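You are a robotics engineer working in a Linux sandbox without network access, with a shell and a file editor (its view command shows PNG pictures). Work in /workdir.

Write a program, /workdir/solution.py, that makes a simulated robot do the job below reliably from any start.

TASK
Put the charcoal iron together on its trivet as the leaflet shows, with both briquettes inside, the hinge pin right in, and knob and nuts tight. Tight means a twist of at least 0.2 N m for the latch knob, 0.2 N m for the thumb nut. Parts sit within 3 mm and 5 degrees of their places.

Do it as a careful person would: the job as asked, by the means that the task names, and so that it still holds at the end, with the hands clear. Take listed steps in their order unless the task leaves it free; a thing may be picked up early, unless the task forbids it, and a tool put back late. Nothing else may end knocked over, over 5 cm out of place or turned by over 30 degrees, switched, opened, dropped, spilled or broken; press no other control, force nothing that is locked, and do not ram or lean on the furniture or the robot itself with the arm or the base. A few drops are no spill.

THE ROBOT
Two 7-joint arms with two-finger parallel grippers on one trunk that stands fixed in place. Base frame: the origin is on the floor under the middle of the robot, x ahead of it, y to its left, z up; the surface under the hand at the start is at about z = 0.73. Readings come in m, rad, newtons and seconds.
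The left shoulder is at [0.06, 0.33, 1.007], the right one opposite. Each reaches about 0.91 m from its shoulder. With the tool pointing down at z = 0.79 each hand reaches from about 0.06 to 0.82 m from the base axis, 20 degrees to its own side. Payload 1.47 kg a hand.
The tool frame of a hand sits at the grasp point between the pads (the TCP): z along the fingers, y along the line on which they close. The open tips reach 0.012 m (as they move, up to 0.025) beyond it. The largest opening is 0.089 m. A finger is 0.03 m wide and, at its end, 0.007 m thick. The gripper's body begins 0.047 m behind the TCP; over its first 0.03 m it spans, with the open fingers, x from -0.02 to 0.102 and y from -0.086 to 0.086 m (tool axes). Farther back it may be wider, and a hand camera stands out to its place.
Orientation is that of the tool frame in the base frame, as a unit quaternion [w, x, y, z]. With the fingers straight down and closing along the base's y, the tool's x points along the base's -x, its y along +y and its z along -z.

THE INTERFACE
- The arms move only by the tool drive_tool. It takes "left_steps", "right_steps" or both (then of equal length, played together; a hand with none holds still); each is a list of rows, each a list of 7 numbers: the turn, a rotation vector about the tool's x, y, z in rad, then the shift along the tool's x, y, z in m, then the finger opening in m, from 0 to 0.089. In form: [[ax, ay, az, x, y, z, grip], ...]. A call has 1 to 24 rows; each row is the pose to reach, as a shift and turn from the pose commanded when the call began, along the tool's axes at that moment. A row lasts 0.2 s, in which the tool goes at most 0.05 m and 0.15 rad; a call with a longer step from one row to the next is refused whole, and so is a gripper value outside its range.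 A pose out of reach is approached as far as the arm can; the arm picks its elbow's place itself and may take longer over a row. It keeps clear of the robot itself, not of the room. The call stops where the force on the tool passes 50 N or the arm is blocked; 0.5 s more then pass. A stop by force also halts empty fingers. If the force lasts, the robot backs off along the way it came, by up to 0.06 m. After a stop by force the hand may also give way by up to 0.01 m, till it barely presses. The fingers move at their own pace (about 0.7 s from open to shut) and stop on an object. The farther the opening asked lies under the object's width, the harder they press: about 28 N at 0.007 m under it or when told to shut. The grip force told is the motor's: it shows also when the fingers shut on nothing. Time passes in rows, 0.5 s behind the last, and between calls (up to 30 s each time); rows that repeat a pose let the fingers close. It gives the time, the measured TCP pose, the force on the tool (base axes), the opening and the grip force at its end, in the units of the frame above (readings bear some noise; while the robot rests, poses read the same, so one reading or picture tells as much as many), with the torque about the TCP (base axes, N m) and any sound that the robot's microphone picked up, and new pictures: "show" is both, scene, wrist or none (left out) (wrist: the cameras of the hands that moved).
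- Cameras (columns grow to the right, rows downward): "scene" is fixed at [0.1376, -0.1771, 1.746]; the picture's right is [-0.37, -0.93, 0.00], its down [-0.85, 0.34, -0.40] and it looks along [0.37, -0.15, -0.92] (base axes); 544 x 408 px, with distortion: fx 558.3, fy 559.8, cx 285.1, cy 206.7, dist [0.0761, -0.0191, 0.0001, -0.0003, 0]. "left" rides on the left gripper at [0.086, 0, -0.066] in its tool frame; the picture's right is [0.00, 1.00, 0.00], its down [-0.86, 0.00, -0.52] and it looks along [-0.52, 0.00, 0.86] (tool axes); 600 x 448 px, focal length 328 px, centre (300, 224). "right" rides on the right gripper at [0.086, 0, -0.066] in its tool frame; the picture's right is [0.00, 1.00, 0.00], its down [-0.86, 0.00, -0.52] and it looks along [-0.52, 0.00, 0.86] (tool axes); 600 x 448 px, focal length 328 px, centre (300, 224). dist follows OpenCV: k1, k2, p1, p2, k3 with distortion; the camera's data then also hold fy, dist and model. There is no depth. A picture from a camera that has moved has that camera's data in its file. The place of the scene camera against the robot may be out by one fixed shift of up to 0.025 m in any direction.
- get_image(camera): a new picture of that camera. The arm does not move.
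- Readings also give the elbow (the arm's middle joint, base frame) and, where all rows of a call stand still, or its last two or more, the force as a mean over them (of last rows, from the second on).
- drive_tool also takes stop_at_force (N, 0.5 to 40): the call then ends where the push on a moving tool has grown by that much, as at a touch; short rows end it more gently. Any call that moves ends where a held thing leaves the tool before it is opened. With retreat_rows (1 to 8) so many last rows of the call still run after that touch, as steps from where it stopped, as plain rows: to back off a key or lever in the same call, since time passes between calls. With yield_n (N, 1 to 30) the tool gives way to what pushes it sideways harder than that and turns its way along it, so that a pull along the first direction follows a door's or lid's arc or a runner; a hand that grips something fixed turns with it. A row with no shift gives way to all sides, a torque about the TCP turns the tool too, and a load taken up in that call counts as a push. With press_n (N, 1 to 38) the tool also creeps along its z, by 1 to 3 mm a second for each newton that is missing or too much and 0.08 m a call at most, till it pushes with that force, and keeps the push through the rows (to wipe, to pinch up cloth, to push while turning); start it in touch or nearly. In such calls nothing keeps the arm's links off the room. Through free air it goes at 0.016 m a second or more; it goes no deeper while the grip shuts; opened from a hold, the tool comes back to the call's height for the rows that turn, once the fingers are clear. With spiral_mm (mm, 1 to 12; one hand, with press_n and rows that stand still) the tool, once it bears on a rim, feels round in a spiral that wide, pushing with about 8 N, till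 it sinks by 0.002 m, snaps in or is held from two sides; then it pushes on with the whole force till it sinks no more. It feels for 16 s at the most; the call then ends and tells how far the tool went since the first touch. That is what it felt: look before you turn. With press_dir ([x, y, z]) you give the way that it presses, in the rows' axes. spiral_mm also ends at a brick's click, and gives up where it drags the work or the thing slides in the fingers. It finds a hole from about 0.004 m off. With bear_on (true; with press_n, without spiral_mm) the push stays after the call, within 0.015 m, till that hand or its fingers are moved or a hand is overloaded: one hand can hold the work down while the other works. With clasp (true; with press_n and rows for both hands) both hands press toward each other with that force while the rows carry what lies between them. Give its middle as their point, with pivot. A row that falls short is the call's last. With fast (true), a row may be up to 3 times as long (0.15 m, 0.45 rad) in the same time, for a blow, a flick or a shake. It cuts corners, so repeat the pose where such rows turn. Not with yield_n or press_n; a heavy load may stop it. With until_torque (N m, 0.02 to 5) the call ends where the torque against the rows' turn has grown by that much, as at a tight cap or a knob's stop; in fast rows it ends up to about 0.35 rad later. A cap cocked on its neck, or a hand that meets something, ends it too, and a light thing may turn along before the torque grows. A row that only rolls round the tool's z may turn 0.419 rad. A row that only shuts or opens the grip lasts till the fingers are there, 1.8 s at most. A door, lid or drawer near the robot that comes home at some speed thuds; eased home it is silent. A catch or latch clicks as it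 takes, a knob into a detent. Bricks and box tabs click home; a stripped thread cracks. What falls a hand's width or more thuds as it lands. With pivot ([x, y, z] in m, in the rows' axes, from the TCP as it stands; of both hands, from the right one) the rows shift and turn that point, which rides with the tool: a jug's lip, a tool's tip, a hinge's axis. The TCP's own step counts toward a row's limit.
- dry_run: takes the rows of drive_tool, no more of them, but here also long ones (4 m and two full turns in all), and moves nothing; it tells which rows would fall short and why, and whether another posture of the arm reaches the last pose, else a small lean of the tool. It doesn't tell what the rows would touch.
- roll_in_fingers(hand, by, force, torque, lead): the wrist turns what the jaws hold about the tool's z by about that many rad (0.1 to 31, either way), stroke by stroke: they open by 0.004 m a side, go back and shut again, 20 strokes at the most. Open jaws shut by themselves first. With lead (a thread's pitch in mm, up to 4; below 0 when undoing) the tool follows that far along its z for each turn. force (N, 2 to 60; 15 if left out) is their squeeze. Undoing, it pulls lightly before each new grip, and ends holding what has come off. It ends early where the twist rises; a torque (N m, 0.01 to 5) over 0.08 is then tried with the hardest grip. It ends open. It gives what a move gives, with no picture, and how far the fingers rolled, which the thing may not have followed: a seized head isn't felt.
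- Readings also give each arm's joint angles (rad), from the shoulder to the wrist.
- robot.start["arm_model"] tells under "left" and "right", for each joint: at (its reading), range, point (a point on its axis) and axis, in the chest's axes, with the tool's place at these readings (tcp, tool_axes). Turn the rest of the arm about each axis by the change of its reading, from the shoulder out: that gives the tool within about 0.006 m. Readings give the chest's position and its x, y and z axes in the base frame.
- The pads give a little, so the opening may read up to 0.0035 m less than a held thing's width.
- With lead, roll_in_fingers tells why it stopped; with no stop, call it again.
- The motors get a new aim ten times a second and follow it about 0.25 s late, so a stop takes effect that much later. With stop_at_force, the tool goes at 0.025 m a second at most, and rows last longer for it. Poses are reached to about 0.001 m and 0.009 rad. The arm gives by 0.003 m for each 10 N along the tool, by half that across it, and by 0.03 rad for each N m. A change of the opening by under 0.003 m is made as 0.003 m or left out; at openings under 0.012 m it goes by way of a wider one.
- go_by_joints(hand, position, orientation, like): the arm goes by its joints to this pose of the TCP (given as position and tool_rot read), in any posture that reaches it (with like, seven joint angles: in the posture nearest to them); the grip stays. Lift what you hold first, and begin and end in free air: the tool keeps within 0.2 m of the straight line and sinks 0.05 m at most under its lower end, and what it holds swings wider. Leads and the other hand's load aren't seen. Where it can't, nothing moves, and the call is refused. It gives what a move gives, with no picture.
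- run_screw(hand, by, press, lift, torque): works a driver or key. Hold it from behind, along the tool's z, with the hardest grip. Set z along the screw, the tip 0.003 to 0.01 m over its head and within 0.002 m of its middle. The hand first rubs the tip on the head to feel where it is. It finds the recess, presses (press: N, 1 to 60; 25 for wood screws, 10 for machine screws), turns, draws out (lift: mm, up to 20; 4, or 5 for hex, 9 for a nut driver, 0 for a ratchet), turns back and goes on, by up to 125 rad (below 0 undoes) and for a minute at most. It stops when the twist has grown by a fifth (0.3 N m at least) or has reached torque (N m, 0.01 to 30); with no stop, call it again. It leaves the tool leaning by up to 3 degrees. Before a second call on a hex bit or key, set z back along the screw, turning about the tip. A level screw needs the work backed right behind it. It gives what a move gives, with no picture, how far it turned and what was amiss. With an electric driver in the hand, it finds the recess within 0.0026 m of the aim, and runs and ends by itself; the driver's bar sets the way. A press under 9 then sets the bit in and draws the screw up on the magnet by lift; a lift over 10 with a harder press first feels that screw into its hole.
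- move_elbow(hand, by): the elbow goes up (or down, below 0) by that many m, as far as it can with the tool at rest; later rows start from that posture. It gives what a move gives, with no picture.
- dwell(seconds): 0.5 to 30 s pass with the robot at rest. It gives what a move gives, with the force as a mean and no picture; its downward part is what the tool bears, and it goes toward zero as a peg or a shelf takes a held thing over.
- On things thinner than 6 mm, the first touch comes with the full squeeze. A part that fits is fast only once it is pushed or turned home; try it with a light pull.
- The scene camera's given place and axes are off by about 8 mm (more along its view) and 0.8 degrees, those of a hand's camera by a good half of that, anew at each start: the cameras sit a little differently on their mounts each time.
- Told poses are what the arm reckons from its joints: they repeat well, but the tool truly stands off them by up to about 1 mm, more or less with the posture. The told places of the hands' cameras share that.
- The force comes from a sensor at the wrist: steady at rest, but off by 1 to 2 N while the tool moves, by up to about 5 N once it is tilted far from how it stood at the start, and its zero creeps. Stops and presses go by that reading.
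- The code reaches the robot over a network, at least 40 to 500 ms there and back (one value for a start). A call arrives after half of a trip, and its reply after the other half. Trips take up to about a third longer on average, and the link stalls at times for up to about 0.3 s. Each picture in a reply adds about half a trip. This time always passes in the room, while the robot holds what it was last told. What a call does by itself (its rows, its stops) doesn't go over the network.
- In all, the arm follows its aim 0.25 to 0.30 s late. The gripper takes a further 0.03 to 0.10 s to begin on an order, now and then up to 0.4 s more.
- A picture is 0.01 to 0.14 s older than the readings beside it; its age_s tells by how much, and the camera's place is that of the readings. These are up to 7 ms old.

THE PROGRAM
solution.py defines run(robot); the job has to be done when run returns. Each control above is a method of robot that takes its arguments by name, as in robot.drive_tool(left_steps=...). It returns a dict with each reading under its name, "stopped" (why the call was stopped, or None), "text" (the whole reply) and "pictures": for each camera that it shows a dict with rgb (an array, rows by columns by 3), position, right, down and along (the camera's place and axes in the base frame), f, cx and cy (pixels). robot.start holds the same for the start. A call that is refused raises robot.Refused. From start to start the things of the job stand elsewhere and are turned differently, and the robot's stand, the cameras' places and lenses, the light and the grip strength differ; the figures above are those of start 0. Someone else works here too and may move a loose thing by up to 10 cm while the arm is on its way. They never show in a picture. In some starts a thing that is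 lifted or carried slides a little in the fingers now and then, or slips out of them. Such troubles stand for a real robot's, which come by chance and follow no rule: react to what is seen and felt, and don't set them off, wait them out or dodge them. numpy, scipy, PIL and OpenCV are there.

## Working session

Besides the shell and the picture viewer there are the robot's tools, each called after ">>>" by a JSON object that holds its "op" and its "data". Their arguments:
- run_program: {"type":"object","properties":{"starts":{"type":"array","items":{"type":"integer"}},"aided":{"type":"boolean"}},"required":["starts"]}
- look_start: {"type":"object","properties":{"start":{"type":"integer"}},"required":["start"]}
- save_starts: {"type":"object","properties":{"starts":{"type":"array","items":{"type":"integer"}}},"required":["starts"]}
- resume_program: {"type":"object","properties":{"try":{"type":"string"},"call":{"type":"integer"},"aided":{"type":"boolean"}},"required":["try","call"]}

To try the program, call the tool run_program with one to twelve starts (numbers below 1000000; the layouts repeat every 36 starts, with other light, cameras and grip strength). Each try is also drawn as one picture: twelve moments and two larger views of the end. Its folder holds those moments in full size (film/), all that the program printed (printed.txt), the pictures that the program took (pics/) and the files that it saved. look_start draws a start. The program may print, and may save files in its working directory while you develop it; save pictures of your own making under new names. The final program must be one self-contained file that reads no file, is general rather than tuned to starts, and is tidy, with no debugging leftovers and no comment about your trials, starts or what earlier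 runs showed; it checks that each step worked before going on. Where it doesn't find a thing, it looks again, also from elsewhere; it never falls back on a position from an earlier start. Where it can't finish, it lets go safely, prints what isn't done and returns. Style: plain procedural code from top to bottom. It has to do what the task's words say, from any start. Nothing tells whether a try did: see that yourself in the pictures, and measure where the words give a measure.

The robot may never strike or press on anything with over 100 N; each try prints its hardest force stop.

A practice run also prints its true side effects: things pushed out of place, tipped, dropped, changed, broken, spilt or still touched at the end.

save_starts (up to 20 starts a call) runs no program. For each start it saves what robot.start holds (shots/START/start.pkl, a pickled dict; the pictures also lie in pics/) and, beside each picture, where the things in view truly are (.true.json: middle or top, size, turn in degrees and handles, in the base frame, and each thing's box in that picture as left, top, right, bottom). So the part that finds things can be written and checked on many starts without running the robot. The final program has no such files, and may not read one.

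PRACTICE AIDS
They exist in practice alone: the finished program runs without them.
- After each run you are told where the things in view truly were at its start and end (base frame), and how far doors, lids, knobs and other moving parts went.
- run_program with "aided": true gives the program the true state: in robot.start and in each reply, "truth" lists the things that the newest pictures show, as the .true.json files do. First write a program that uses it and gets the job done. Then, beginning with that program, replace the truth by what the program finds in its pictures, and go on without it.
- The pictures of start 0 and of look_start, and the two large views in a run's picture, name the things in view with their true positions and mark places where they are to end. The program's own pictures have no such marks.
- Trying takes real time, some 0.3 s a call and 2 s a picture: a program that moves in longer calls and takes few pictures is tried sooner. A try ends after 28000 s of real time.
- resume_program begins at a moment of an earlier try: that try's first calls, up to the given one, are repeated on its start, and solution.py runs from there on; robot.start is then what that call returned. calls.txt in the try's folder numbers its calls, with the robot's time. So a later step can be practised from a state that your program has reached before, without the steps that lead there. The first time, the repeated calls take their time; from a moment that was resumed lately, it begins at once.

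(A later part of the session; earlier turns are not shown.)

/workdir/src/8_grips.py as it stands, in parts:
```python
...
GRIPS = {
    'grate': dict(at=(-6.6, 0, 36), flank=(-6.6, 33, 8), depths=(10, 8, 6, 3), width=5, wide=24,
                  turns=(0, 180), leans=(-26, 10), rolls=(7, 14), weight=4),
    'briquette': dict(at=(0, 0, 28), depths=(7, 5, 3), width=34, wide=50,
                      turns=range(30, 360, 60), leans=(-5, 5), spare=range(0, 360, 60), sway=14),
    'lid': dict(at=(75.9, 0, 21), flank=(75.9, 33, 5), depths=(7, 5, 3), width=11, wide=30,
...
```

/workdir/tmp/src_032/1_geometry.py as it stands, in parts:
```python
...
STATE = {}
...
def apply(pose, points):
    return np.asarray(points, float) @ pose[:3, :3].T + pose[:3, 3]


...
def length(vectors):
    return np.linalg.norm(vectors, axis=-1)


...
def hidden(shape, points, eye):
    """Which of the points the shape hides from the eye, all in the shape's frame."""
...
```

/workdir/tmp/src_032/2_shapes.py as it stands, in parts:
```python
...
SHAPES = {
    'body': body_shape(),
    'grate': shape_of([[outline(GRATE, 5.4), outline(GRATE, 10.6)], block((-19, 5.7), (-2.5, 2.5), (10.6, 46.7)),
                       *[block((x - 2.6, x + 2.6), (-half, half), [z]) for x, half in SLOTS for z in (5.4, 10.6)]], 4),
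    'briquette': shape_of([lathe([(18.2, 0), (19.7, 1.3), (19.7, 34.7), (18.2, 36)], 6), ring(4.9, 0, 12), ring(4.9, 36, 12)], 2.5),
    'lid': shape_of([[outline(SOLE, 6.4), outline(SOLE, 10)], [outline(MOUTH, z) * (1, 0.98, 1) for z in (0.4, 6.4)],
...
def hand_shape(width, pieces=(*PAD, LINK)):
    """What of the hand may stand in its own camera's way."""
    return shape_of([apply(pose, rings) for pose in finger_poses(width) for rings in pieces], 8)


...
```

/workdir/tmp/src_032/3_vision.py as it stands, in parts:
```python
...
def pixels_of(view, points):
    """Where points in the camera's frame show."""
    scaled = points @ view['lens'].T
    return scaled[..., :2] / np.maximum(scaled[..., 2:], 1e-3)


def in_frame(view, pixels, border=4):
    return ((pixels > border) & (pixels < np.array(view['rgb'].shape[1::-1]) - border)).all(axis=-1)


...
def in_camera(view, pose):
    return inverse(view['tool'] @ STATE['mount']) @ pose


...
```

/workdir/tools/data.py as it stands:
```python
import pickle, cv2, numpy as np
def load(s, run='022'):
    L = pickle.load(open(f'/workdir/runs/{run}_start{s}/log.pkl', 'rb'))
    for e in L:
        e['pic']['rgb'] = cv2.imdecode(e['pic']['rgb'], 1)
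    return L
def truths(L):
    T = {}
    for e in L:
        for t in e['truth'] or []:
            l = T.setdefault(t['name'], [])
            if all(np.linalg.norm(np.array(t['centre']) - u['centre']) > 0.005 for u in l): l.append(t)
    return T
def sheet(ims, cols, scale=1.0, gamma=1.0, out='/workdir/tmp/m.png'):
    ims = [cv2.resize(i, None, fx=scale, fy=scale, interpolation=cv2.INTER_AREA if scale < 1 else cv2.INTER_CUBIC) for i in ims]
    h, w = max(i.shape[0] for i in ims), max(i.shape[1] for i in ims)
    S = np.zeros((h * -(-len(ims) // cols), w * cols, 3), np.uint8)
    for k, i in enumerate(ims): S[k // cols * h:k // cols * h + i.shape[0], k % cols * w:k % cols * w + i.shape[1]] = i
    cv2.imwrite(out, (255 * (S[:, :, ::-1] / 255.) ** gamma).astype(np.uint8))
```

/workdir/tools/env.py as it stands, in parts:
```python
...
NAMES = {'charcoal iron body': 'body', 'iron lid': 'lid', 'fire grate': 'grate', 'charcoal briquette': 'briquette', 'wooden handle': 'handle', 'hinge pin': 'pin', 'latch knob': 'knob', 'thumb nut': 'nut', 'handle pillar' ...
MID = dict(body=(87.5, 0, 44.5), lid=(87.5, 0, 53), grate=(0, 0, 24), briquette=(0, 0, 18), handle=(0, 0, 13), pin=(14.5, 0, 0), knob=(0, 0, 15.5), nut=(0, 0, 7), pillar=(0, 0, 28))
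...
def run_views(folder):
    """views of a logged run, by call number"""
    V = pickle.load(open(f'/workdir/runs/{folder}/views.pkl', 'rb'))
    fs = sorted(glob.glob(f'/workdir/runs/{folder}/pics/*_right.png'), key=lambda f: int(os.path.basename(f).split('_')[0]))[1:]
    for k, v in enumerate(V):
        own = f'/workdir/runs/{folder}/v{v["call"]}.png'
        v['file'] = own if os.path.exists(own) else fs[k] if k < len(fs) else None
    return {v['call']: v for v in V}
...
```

View /workdir/tmp/a.png

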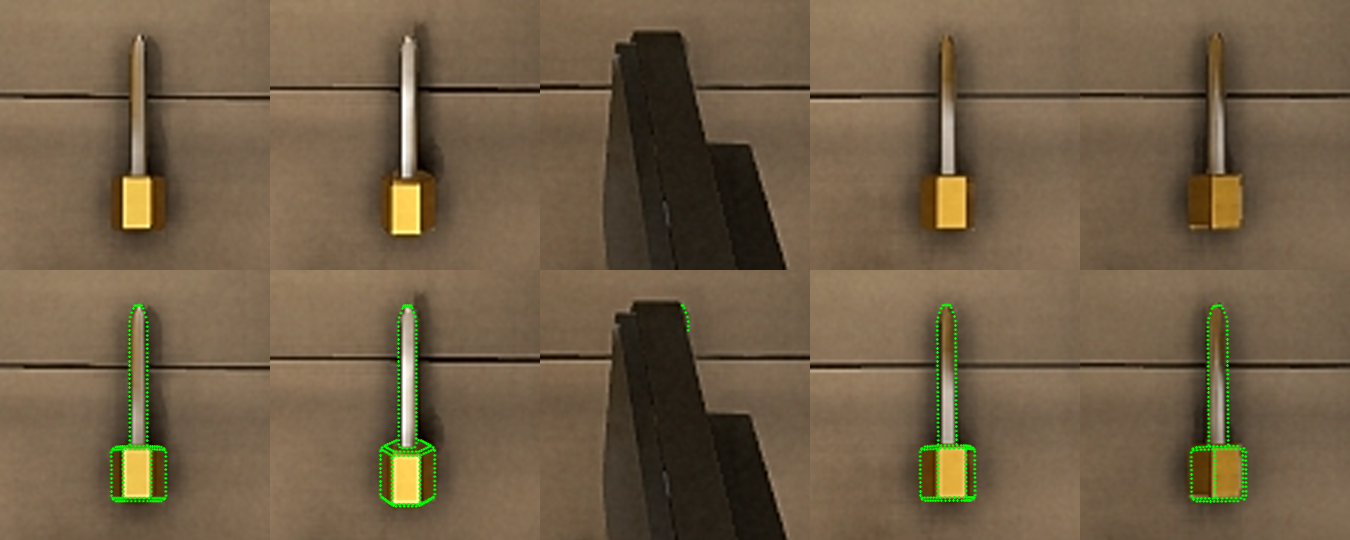

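```bash
cd /workdir && cat > tmp/t3.py <<'E'
exec(open('/workdir/tools/env.py').read())
import collections
res=collections.defaultdict(list)
for folder in sorted(glob.glob('runs/03[123]_start*')):
    folder=folder[5:]; V=run_views(folder); vs=[v for v in V.values() if v['file']]
    col=np.median(np.vstack([cv2.imread(v['file'])[:280:4,::4,::-1].reshape(-1,3) for v in vs[:12]]),axis=0); STATE['table colour']=col
    per=collections.defaultdict(list)
    for v in vs[15::2]:
        rgb=cv2.imread(v['file'])[:,:,::-1]; p=v['pic']; STATE['mount']=v['mount']
        w=dict(rgb=rgb,lens=np.array([[p['f'],0,p['cx']-.5],[0,p['f'],p['cy']-.5],[0,0,1]]),tool=v['tool'],hand=hand_shape(v['width']))
        for t in v['things']:
            n=t['name']
            if n not in GRIPS or t.get('lost') or t.get('placed') or v['held']: continue
            if not any(NAMES.get(u['name'])==n and length(1000*np.array(u['centre'])-apply(t['pose'],MID[n]))<3.5 for u in v['truth'] or ()): continue
            corners=SHAPES[n]['corners'][0]; pts=apply(in_camera(w,t['pose']),(corners+corners.mean(axis=0))/2); px=pixels_of(w,pts)
            keep=in_frame(w,px)&~hidden(w['hand'],apply(STATE['mount'],pts),STATE['mount'][:3,3])
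            if keep.mean()<0.9: continue
            seen=np.array([rgb[r,c] for c,r in px[keep].astype(int)]); r_,g,b=np.log((seen+5.)/(col+5)).T
            per[n].append((np.median(g-b),np.median(g),np.percentile(g-b,75),np.median(r_-b),np.median(r_-g)))
    print(folder,col,' '.join('%s %.2f..%.2f'%(n[:3],*np.percentile(np.array(x)[:,0],(5,95))) for n,x in per.items() if n in('pin','knob','nut','pillar','handle')))
    for n in per: res[n]+=per[n]
for n,x in res.items():
    x=np.array(x); print(n,len(x),*[np.percentile(x[:,k],(1,10,50,90,99)) for k in range(5)])
E
OMP_NUM_THREADS=1 python3 tmp/t3.py
```

```text
031_start1 [102.  86.  69.] pil -0.13..0.05 nut -0.03..0.17 kno 0.83..1.50 pin 0.76..0.95 han 0.23..0.39
031_start11 [119.  99.  80.] han 0.06..0.29 pil -0.02..0.08 kno 0.90..1.39 nut -0.16..0.14 pin 0.66..1.02
031_start3 [139. 120. 104.] nut -0.05..0.06 pil -0.08..0.00
031_start5 [119.  96.  72.] nut -0.24..0.10 pil -0.15..0.07 pin 0.69..1.45 kno 0.80..1.59 han 0.25..0.32
031_start6 [172. 136. 106.] pil -0.09..0.05 nut -0.24..0.07 kno 1.04..1.22 pin 0.76..0.89 han -0.08..0.22
031_start7 [144. 115.  92.] han 0.18..0.39 nut -0.21..0.16 pil -0.10..0.08 kno 0.92..1.74 pin 0.75..1.66
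032_start1 [100.  84.  67.] pil -0.12..0.10 nut -0.14..0.24 kno 0.84..1.15 pin 0.79..1.02 han 0.19..0.30
032_start11 [119.  98.  79.] nut -0.22..0.14 han 0.08..0.34 pil -0.03..0.07 pin 0.79..1.00 kno 1.02..1.07
032_start3 [136. 117. 102.] han 0.21..0.40 pil -0.18..0.04 nut -0.18..0.17 kno 0.93..1.15 pin 0.73..0.88
032_start4 [129. 107.  82.] pil -0.09..0.05 nut -0.24..0.17 pin 0.79..0.94 kno 1.01..1.81 han -0.16..0.08
032_start6 [173. 137. 107.] pil -0.09..0.03 nut -0.24..0.22 kno 0.83..1.02 pin 0.74..0.91 han 0.13..0.40
032_start8 [124. 106.  85.] pil -0.11..0.06 nut -0.21..0.04 kno 1.10..1.39 pin 0.73..0.73 han 0.26..0.30
033_start10 [110.  93.  76.] kno 0.67..1.32 han -0.02..0.18 nut -0.21..0.08 pil -0.08..0.11 pin -0.18..1.17
033_start2 [119. 101.  84.] pin 0.04..0.91 nut -0.18..0.15 pil -0.07..0.08 kno 1.04..1.50 han 0.10..0.15
033_start5 [119.  96.  72.] nut -0.26..0.11 han -0.05..0.35 pil -0.18..0.06 pin 0.44..1.25 kno 0.51..1.76
033_start9 [135. 117.  98.] pin 0.19..1.16 nut -0.19..0.10 kno 0.84..1.28 han 0.07..0.41 pil -0.17..0.03
grate 160 [-0.24 -0.2  -0.14 -0.07 -0.  ] [-1.12 -0.71 -0.42 -0.23 -0.06] [-0.22 -0.18 -0.12 -0.    0.06] [-0.38 -0.3  -0.22 -0.11 -0.01] [-0.14 -0.11 -0.07 -0.04  0.  ]
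pillar 561 [-0.2  -0.1  -0.    0.06  0.11] [-1.4  -1.18 -0.98 -0.65 -0.21] [-0.17 -0.05  0.03  0.1   0.18] [-0.3  -0.14 -0.    0.08  0.17] [-0.11 -0.05 -0.01  0.03  0.06]
briquette 419 [-0.19 -0.17 -0.03  0.28  0.5 ] [-2.38 -2.04 -1.44 -0.65 -0.52] [-0.18 -0.14  0.16  0.41  0.6 ] [-0.32 -0.28 -0.07  0.36  0.63] [-0.14 -0.12 -0.05  0.09  0.16]
lid 198 [-0.19 -0.15 -0.09 -0.05  0.  ] [-0.94 -0.85 -0.66 -0.41 -0.28] [-0.17 -0.11 -0.06 -0.01  0.08] [-0.32 -0.22 -0.14 -0.08 -0.01] [-0.12 -0.07 -0.05 -0.03 -0.01]
nut 602 [-0.26 -0.21 -0.08  0.1   0.25] [-0.93 -0.06  0.29  0.76  0.94] [-0.26 -0.2  -0.07  0.14  0.34] [-0.46 -0.36 -0.15  0.11  0.31] [-0.23 -0.17 -0.07  0.01  0.06]
knob 218 [0.25 0.8  1.08 1.5  1.81] [-0.74 -0.51 -0.28  0.06  0.37] [0.75 1.1  1.44 1.94 2.14] [0.29 0.93 1.32 1.8  2.2 ] [0.04 0.13 0.23 0.29 0.34]
pin 172 [-0.13  0.34  0.76  1.14  1.56] [-1.82 -0.55 -0.16  0.54  0.79] [-0.01  0.4   0.91  1.37  1.86] [-0.14  0.32  0.9   1.4   1.84] [-0.13 -0.05  0.16  0.25  0.29]
handle 189 [-0.11  0.04  0.26  0.37  0.41] [-1.37 -1.12 -0.85 -0.68 -0.21] [-0.05  0.12  0.31  0.41  0.5 ] [0.01 0.29 0.71 0.92 1.04] [0.09 0.25 0.44 0.57 0.63]
```

```bash
cd /workdir && ls && wc -l src/*.py && cat tools/build.py
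```

```text
dev
pics
runs
shots
solution.py
src
start0
tmp
tools
  135 src/1_geometry.py
   79 src/2_shapes.py
  174 src/3_vision.py
   73 src/4_search.py
  147 src/5_motion.py
  163 src/6_finding.py
  235 src/7_paths.py
  280 src/8_grips.py
  254 src/9_job.py
 1540 total
import sys, glob
fs = sorted(glob.glob('/workdir/src/*.py')) + ['/workdir/dev/' + f + '.py' for f in sys.argv[1:]]
open('/workdir/solution.py', 'w').write(''.join(open(f).read() for f in fs))
compile(open('/workdir/solution.py').read(), 'solution.py', 'exec')
```

```bash
cd /workdir && cat src/1_geometry.py src/2_shapes.py src/3_vision.py
```

```text
"""Puts the charcoal iron together with the right arm and its hand camera.

Lengths are in mm and angles in degrees; a pose is a 4 x 4 matrix.
"""
import functools
import itertools

import cv2
import numpy as np
from scipy.spatial.transform import Rotation

STATE = {}
UP = np.array([0.0, 0.0, 1.0])


# ------------------------------------------------------------------ geometry

def pose_of(position=(0, 0, 0), turn=(0, 0, 0)):
    pose = np.eye(4)
    pose[:3, :3] = Rotation.from_rotvec(np.radians(turn)).as_matrix()
    pose[:3, 3] = position
    return pose


def moved(x=0.0, y=0.0, z=0.0):
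    return pose_of((x, y, z))


def turned(x=0.0, y=0.0, z=0.0):
    return pose_of(turn=(x, y, z))


def inverse(pose):
    return np.linalg.inv(pose)


def apply(pose, points):
    return np.asarray(points, float) @ pose[:3, :3].T + pose[:3, 3]


def turn_of(pose):
    return np.degrees(Rotation.from_matrix(pose[:3, :3]).as_rotvec())


def length(vectors):
    return np.linalg.norm(vectors, axis=-1)


def unit(vectors):
    return vectors / (length(vectors)[..., None] + 1e-12)


def heading(vector):
    return np.degrees(np.arctan2(vector[1], vector[0]))


def wrap(angle, period=360.0):
    return (angle + period / 2) % period - period / 2


def tilt_of(pose):
    return np.degrees(np.arccos(np.clip(pose[2, 2], -1, 1)))


# ------------------------------------------------------------------ shapes

def ring(radius, z, corners=16, x=0.0):
    angles = (np.arange(corners) + 0.5) * 2 * np.pi / corners
    return np.c_[x + radius * np.cos(angles), radius * np.sin(angles), np.full(corners, float(z))]


def lathe(profile, corners=16, x=0.0):
    return np.array([ring(radius, z, corners, x) for radius, z in profile])


def outline(stations, z):
    """A convex outline, symmetric about x, from (x, half width) pairs."""
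    side = [(x, -half, z) for x, half in stations]
    return np.array(side + [(x, -y, z) for x, y, _ in side[::-1] if y], float)


def block(xs, ys, zs):
    return np.array([[(xs[0], ys[0], z), (xs[1], ys[0], z), (xs[1], ys[1], z), (xs[0], ys[1], z)] for z in zs], float)


def shape_of(lofts, spacing):
    """Edge samples and convex pieces of a thing given as stacks of rings; a lone ring is a mark on a face."""
    edges, pieces = [], []
    for rings in lofts:
        rings = np.array(rings, float, ndmin=3)
        onward = np.roll(rings, -1, axis=1)
        axis = unit(np.cross(rings[0], onward[0]).sum(axis=0))
        sides = unit(np.cross(onward[1:] - rings[:-1], rings[1:] - onward[:-1]))
        cap = np.broadcast_to(axis, rings[:1].shape)
        faces = np.concatenate([-cap, sides, cap])
        edges.append(np.stack([rings, onward, faces[:-1], faces[1:]], axis=2).reshape(-1, 4, 3))
        edges.append(np.stack([rings[:-1], rings[1:], np.roll(sides, 1, axis=1), sides], axis=2).reshape(-1, 4, 3))
        for low, high, normals in zip(rings[:-1], rings[1:], sides):
            if (high[0] - low[0]) @ axis > 0.1:
                normals, anchors = np.vstack([normals, -axis, axis]), np.vstack([low, low[0], high[0]])
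                pieces.append((np.c_[normals, -(normals * anchors).sum(axis=1)], np.vstack([low, high])))
    first, last, one, other = np.concatenate(edges).transpose(1, 0, 2)
    counts = np.round(length(last - first) / spacing + 0.3).astype(int)
    owner = np.repeat(np.arange(len(counts)), counts)
    share = np.concatenate([(np.arange(count) + 0.5) / count for count in counts if count])
    return dict(points=first[owner] + share[:, None] * (last - first)[owner], tangents=unit(last - first)[owner],
                one=one[owner], other=other[owner], corners=[corners for _, corners in pieces],
                planes=np.vstack([planes for planes, _ in pieces]),
                starts=np.cumsum([0] + [len(planes) for planes, _ in pieces[:-1]]))


def hidden(shape, points, eye):
    """Which of the points the shape hides from the eye, all in the shape's frame."""
    normals, offsets = shape['planes'][:, :3], shape['planes'][:, 3]
    outside = points @ normals.T + offsets + 0.15
    rate = unit(eye - points) @ normals.T
    crossing = -outside / np.where(abs(rate) < 1e-9, 1e-9, rate)
    enter = np.maximum.reduceat(np.where(rate <= -1e-9, crossing, 0.0), shape['starts'], axis=1)
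    leave = np.minimum.reduceat(np.where(rate > -1e-9, crossing, 1e9), shape['starts'], axis=1)
    return (np.maximum(enter, 0) < leave).any(axis=1)


def visible_edges(shape, eye):
    """Indices of the samples on outlines and creases that an eye in the shape's frame sees."""
    sight = eye - shape['points']
    one, other = (sight * shape['one']).sum(axis=1) > 0, (sight * shape['other']).sum(axis=1) > 0
    crease = (shape['one'] * shape['other']).sum(axis=1) < 0.75
    found = np.flatnonzero((one != other) | (one & crease))
    return found[~hidden(shape, shape['points'][found], eye)]


def distance_to(shape, points):
    """Roughly how far the points lie outside the shape, in its frame."""
    outside = points @ shape['planes'][:, :3].T + shape['planes'][:, 3]
    return np.maximum.reduceat(outside, shape['starts'], axis=1).min(axis=1)


# ------------------------------------------------------------------ the parts and the hand

SOLE = [(0, 44.9), (30, 47.7), (60, 48.2), (92, 46.0), (120, 40.1), (146, 30.6), (170, 18.0), (195, 0)]
MOUTH = [(5, 40.3), (30.3, 42.7), (59.9, 43.2), (91.3, 41.0), (118.6, 35.3), (144, 26.0), (163.1, 16.0)]
GRATE = [(-74, 39.0), (-35, 41.6), (-10, 40.9), (15, 38.7), (42, 32.1), (60, 25.4), (74.4, 18.3)]
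SLOTS = [(-63.7, 32.8), (-51.7, 33.8), (-39.7, 33.8), (-27.7, 33.8), (16.3, 30.8), (28.3, 27.8), (40.3, 24.8), (52.3, 20.8)]
RIM, STUD_X, STUD_TOP, HINGE_X, HINGE_Z = 72.0, 171.0, 88.5, -11.0, 75.3
ROD_XS, ROD_TOP, LID_TOP = (25.0, 125.0), 105.5, 11.0


def barrel(radius, ys, z):
    return apply(moved(HINGE_X, 0, z) @ turned(x=-90), lathe([(radius, y) for y in ys]))


def body_shape():
    """The body, with the edges of a solid block but hollow to hands and eyes."""
    fittings = [lathe([(2.85, RIM), (2.85, STUD_TOP)], 12, STUD_X), barrel(8.45, (13.4, 22), HINGE_Z), barrel(8.45, (-22, -13.4), HINGE_Z)]
    outer, inner = outline(SOLE, RIM), outline(MOUTH + [(MOUTH[-1][0], 0)], RIM)
    tops = np.stack([outer, np.roll(outer, -1, axis=0), np.roll(inner, -1, axis=0), inner], axis=1)
    hollow = shape_of([[outline(SOLE, 0.5), outline(SOLE, 12)], *[[top * (1, 1, 12 / RIM), top] for top in tops], *fittings], 4)
    solid = shape_of([[outline(SOLE, 0.5), outer], outline(MOUTH, RIM), *fittings,
                      *[barrel(3.4, [y], HINGE_Z) for y in (-22, -13.4, 13.4, 22)]], 4)
    return dict(solid, corners=hollow['corners'], planes=hollow['planes'], starts=hollow['starts'])


def handle_section(x, scale):
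    quarters = [(7.9 * a + 6.2 * np.cos(angle), 6.8 * b + 6.2 * np.sin(angle))
                for k, (a, b) in enumerate(((1, 1), (-1, 1), (-1, -1), (1, -1))) for angle in np.radians(90 * k + np.arange(0, 91, 30))]
    return [(x, scale * y, 13 + scale * z) for y, z in quarters]


FINGER = [block((-14.6, 14.6), (0, 2.15), (-37, 0)), block((-15.7, 15.7), (2.15, 7), (-37, -1)),
          block((-7.9, 7.9), (7, 13.8), (-45, -10.3))]
PAD = [block((-16, 16), (0.6, 7.4), (-37, 0.3)), block((-8, 8), (7, 14.3), (-45, -10))]
LINK = np.vstack([block((-19, 19), (3, 44), [-78]), block((-19, 19), (3, 21), [-38])])
SHAPES = {
    'body': body_shape(),
    'grate': shape_of([[outline(GRATE, 5.4), outline(GRATE, 10.6)], block((-19, 5.7), (-2.5, 2.5), (10.6, 46.7)),
                       *[block((x - 2.6, x + 2.6), (-half, half), [z]) for x, half in SLOTS for z in (5.4, 10.6)]], 4),
    'briquette': shape_of([lathe([(18.2, 0), (19.7, 1.3), (19.7, 34.7), (18.2, 36)], 6), ring(4.9, 0, 12), ring(4.9, 36, 12)], 2.5),
    'lid': shape_of([[outline(SOLE, 6.4), outline(SOLE, 10)], [outline(MOUTH, z) * (1, 0.98, 1) for z in (0.4, 6.4)],
                     *[ring(3.25, z, 12, STUD_X) for z in (6.2, 10.2)], barrel(8.4, (-12.6, 12.6), 9.1),
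                     block((59.6, 92.2), (-5.7, 5.7), (10, 29)), *[lathe([(2.8, 10), (2.8, 105)], 12, x) for x in ROD_XS]], 4),
    'pin': shape_of([apply(turned(y=90), lathe([(7.9, -18), (9.1, -17), (9.1, -1), (7.9, 0)], 6)),
                     apply(turned(y=90), lathe([(3, 0), (3, 42.5), (1.4, 47)], 12))], 1.5),
    'knob': shape_of([lathe([(13.4, 5.6), (13.4, 15)], 6), lathe([(8.9, 0), (8.9, 4)]),
                      lathe([(7.8, 16), (5.8, 20), (3.7, 22), (6.1, 25.4), (4.8, 29.3)])], 1.5),
    'pillar': shape_of([lathe([(9.5, 0), (9.5, 4.3), (6.6, 8.2), (8.2, 28), (6.6, 47.8), (9.5, 51.7), (9.5, 56)]),
                        ring(3.25, 0, 12), ring(3.25, 56, 12)], 2),
    'handle': shape_of([[handle_section(x, scale) for x, scale in ((-66.8, 0.85), (-62.4, 1), (62.4, 1), (66.8, 0.85))],
                        *[ring(3.4, z, 12, x) for x in (-50, 50) for z in (0, 26)]], 2.5),
    'nut': shape_of([lathe([(12.9, 4), (12.9, 14)], 24), lathe([(8.5, 0), (8.5, 3)], 12), ring(3.2, 0, 12), ring(3.2, 14, 12)], 1.5),
    'board': shape_of([block((-65, 65), (-75, 75), (0, 8)), block((35.8, 45.8), (-71.4, -41), (8, 13)),
                       *[lathe([(2.3, 8), (2.3, 22)], 8, 34.5) + (0, y, 0) for y in (3.5, 55)],
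                       *[ring(3.5, 8, 8, x) + (0, y, 0) for x, y in ((-57.4, 66.6), (56.6, -20.2))]], 3),
    'trivet': shape_of([[outline([(1.16 * x - 12, half + 9) for x, half in SOLE], z) for z in (-17, 4)]], 6),
    'finger': shape_of(FINGER, 2),
}
GIVEN_MOUNT = moved(86, 0, -66) @ turned(y=-31.12) @ turned(z=90)


def finger_reach(width):
    """How far the finger tips stand beyond the TCP at this opening."""
    return np.sqrt(55 ** 2 - (width / 2 - 9) ** 2) - 30


def finger_poses(width):
    return [turned(z=side) @ moved(0, width / 2, finger_reach(width)) for side in (0, 180)]


def hand_shape(width, pieces=(*PAD, LINK)):
    """What of the hand may stand in its own camera's way."""
    return shape_of([apply(pose, rings) for pose in finger_poses(width) for rings in pieces], 8)


def middle_of(name, pose):
    return apply(pose, SHAPES[name]['points'].mean(axis=0))


# ------------------------------------------------------------------ fitting shapes to pictures

def view_of(picture, tool, width):
    """A picture with its edge strengths, in units of its grain."""
    rgb, lens = picture['rgb'], np.array([[picture['f'], 0, picture['cx'] - 0.5],
                                          [0, picture.get('fy', picture['f']), picture['cy'] - 0.5], [0, 0, 1]])
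    if picture.get('dist') is not None:
        rgb = cv2.undistort(rgb, lens, np.array(picture['dist'], float))
    level = np.sqrt(rgb.astype(np.float32) + 10)
    channels = level @ np.float32([[0.33, 1.0, -0.5], [0.34, 0.0, 1.0], [0.33, -1.0, -0.5]])
    channels = np.dstack([cv2.GaussianBlur(channels[..., k], (0, 0), blur) for k, blur in enumerate((0.7, 1.1, 1.1))])
    across, down = (cv2.Scharr(channels, cv2.CV_32F, dx, 1 - dx) for dx in (1, 0))
    grain = np.maximum(np.median(np.hypot(across, down).reshape(-1, 3), axis=0), 0.6)
    grain = np.maximum(grain, 0.8 * grain[0])
    across, down = across / grain, down / grain
    tensor = np.dstack([(across ** 2).sum(axis=2), (across * down).sum(axis=2), (down ** 2).sum(axis=2)])
    return dict(rgb=rgb, lens=lens, tensor=tensor, tool=tool, width=width, hand=hand_shape(width))


def pixels_of(view, points):
    """Where points in the camera's frame show."""
    scaled = points @ view['lens'].T
    return scaled[..., :2] / np.maximum(scaled[..., 2:], 1e-3)


def in_frame(view, pixels, border=4):
    return ((pixels > border) & (pixels < np.array(view['rgb'].shape[1::-1]) - border)).all(axis=-1)


def sighted(shape, view, pose):
    """The edge samples in sight of a shape posed in the camera's frame, with their pixels and normals."""
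    found = visible_edges(shape, inverse(pose)[:3, 3])
    points = apply(pose, shape['points'][found])
    pixels = pixels_of(view, points)
    along = pixels_of(view, points + 0.1 * shape['tangents'][found] @ pose[:3, :3].T) - pixels
    keep = in_frame(view, pixels) & (points[:, 2] > 20) & (length(along) * points[:, 2] > 0.03 * view['lens'][0, 0])
    keep &= ~hidden(view['hand'], apply(STATE['mount'], points), STATE['mount'][:3, 3])
    for other, pose in view.get('blockers', ()):
        if other is not shape:
            relative = inverse(pose) @ view['tool'] @ STATE['mount']
            keep &= ~hidden(other, apply(relative, points), relative[:3, 3])
    return found[keep], pixels[keep], unit(along[keep])[:, ::-1] * (1, -1)


def edge_profiles(view, pixels, normals, steps):
    """How much like an edge of the right direction the picture is, from 0 to 1, at steps along each normal."""
    spots = (pixels[:, None] + steps[:, None] * normals[:, None]).astype(np.float32)
    xx, xy, yy = cv2.remap(view['tensor'], spots, None, cv2.INTER_CUBIC).transpose(2, 0, 1)
    across = xx * normals[:, :1] ** 2 + 2 * xy * normals[:, :1] * normals[:, 1:] + yy * normals[:, 1:] ** 2
    strength = np.sqrt(np.maximum(across - 3 * (xx + yy - across), 0))
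    return strength ** 2 / (strength ** 2 + 3 * strength + 6)


def align(pairs, placing, spread, sweeps=(1.0, 0.4), rounds=4):
    """Fit (shape, view) pairs to their pictures.

    placing(values) gives each pair's pose in its camera; spread is how far each value may be off.
    """
    spread, random = np.array(spread, float), np.random.default_rng(0)
    values = np.zeros(len(spread))
    for stage, sweep in enumerate((*sweeps, *[0] * rounds)):
        poses = placing(values * spread)
        nudged = [placing((values + 1e-3 * step) * spread) for step in np.eye(len(spread))]
        sights, slopes = [], []
        for k, (shape, view) in enumerate(pairs):
            found, pixels, normals = sighted(shape, view, poses[k])
            sights.append((view, pixels, normals))
            slopes.append(np.stack([((pixels_of(view, apply(other[k], shape['points'][found])) - pixels) * normals).sum(axis=1)
                                    for other in nudged], axis=1) / 1e-3)
        slopes = np.vstack(slopes)
        if len(slopes) < 8:
            break
        wander = sweep * np.median(length(slopes))
        span = min(round(4 + 4 * wander), 60)
        steps = np.arange(-2 * span, 2 * span + 1) / 2
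        profiles = np.vstack([edge_profiles(*sight, steps) for sight in sights if len(sight[1])]).astype(np.float32)
        if sweep:
            values = values + best_shift(profiles, slopes, values, sweep, wander, random)
            continue
        offsets, weights = nearest_edges(profiles, steps, 1.5 if stage == len(sweeps) else 1.0)
        change = np.zeros(len(spread))
        for _ in range(4):
            trust = weights / (1 + ((offsets - slopes @ change) / 0.6) ** 2) / (1 + len(slopes) / 200)
            change = np.linalg.solve(slopes.T * trust @ slopes + 0.1 * np.eye(len(spread)), slopes.T @ (trust * offsets) - 0.1 * values)
        values = values + change
    return values * spread


def best_shift(profiles, slopes, values, sweep, wander, random):
    """The change of the values that lays the most samples on edges, by ever finer random search."""
    rows = random.permutation(len(slopes))[:300]
    profiles = profiles[rows] - 0.7 * cv2.blur(profiles[rows], (25, 1))
    best, middle = np.zeros((1, len(values))), profiles.shape[1] // 2
    for share in (1.0, 0.35, 0.12):
        smooth = cv2.GaussianBlur(profiles, (0, 0), max(0.5 * share * wander, 1.0), sigmaY=0.01)
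        tries = np.vstack([best, best[random.integers(len(best), size=2500)] + share * sweep * random.normal(size=(2500, len(values)))])
        cells = np.clip(np.rint(2 * tries @ slopes[rows].T).astype(int) + middle, 0, 2 * middle)
        scores = smooth[np.arange(len(rows)), cells].mean(axis=1) - 0.002 * ((values + tries) ** 2).sum(axis=1)
        best = tries[np.argsort(-scores)[:25]]
    return best[0]


def nearest_edges(profiles, steps, tolerance):
    before, here, after = profiles[:, :-2], profiles[:, 1:-1], profiles[:, 2:]
    peaks = np.where((here >= before) & (here > after), here, 0)
    pick = np.arange(len(profiles)), (peaks * np.exp(-0.25 * (steps[1:-1] / tolerance) ** 2)).argmax(axis=1)
    bend = np.minimum(before[pick] - 2 * here[pick] + after[pick], -1e-6)
    return steps[1:-1][pick[1]] + np.clip(0.25 * (before[pick] - after[pick]) / bend, -0.25, 0.25), peaks[pick]


def in_camera(view, pose):
    return inverse(view['tool'] @ STATE['mount']) @ pose


def fit(name, pose, views, spread, about=np.eye(4), **options):
    """Refine a part's pose in the room; spread is its doubt along and round the axes of the frame about."""
    pivot = moved(*middle_of(name, pose)) @ pose_of(turn=turn_of(about))
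    cameras, rest = [in_camera(view, pivot) for view in views], inverse(pivot) @ pose
    values = align([(SHAPES[name], view) for view in views],
                   lambda values: cameras @ pose_of(values[:3], values[3:]) @ rest, spread, **options)
    return pivot @ pose_of(values[:3], values[3:]) @ rest


def support(name, pose, views):
    """How well the pictures bear out a part's edges, in their worse half plus in their worst direction."""
    total, count = np.zeros((2, len(SHAPES[name]['points'])))
    steps, worst = np.arange(-8, 9) / 2, 0.0
    for view in views:
        found, pixels, normals = sighted(SHAPES[name], view, in_camera(view, pose))
        if len(found):
            offsets, weights = nearest_edges(edge_profiles(view, pixels, normals, steps), steps, 1.0)
            borne = weights * np.exp(-offsets ** 2)
            total[found] += borne
            count[found] += 1
            shares = np.linalg.solve(normals.T @ normals + 0.1 * np.eye(2), normals.T * borne @ normals)
            worst += len(found) * np.linalg.eigvals(shares).real.min()
    if count.sum() < 20:
        return 0.0
    borne = np.sort(np.repeat(total / np.maximum(count, 1), count.astype(int)))
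    return borne[:len(borne) // 2].mean() + worst / count.sum()


def colour_suits(name, pose, views):
    """Whether brass parts look yellow against the table and the others don't, and cast ones look dark."""
    corners, seen = SHAPES[name]['corners'][0], []
    for view in views:
        points = apply(in_camera(view, pose), (corners + corners.mean(axis=0)) / 2)
        pixels = pixels_of(view, points)
        keep = in_frame(view, pixels) & ~hidden(view['hand'], apply(STATE['mount'], points), STATE['mount'][:3, 3])
        seen += [view['rgb'][row, column] for column, row in pixels[keep].astype(int)]
    if not seen:
        return False
    _, green, blue = np.log((np.array(seen) + 5.0) / (STATE['table colour'] + 5)).T
    dark = name not in ('pillar', 'briquette') or np.median(green) < -0.2
    return dark and (np.median(green - blue) > 0.55) == (name in ('knob', 'pin'))


def calibrate_mount(views, things=(), sweeps=(1, 0.4, 0.15)):
    """Find where the camera truly sits on the hand, from the fingers at several openings and things seen from several sides."""
    fingers = [(dict(view, hand=hand_shape(view['width'], [LINK]), blockers=()), pose) for view in views for pose in finger_poses(view['width'])]
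    pairs = [(SHAPES['finger'], view) for view, _ in fingers] + [(SHAPES[thing['name']], view) for thing in things for view in views]
    hands, first = inverse([view['tool'] for view in views]), STATE['mount']

    def placing(values):
        changes = [pose_of(six[:3], six[3:]) for six in values.reshape(-1, 6)]
        seen = [hands @ thing['pose'] @ change for thing, change in zip(things, changes[1:])]
        return inverse(first @ changes[0]) @ np.concatenate([[pose for _, pose in fingers], *seen])

    values = align(pairs, placing, [3, 3, 4, 0.3, 0.3, 0.3] + [2, 2, 2, 0.01, 0.01, 0.5] * len(things), sweeps, rounds=8)
    STATE['mount'] = first @ pose_of(values[:3], values[3:6])
    for thing, six in zip(things, values.reshape(-1, 6)[1:]):
        thing['pose'] = thing['pose'] @ pose_of(six[:3], six[3:])
```

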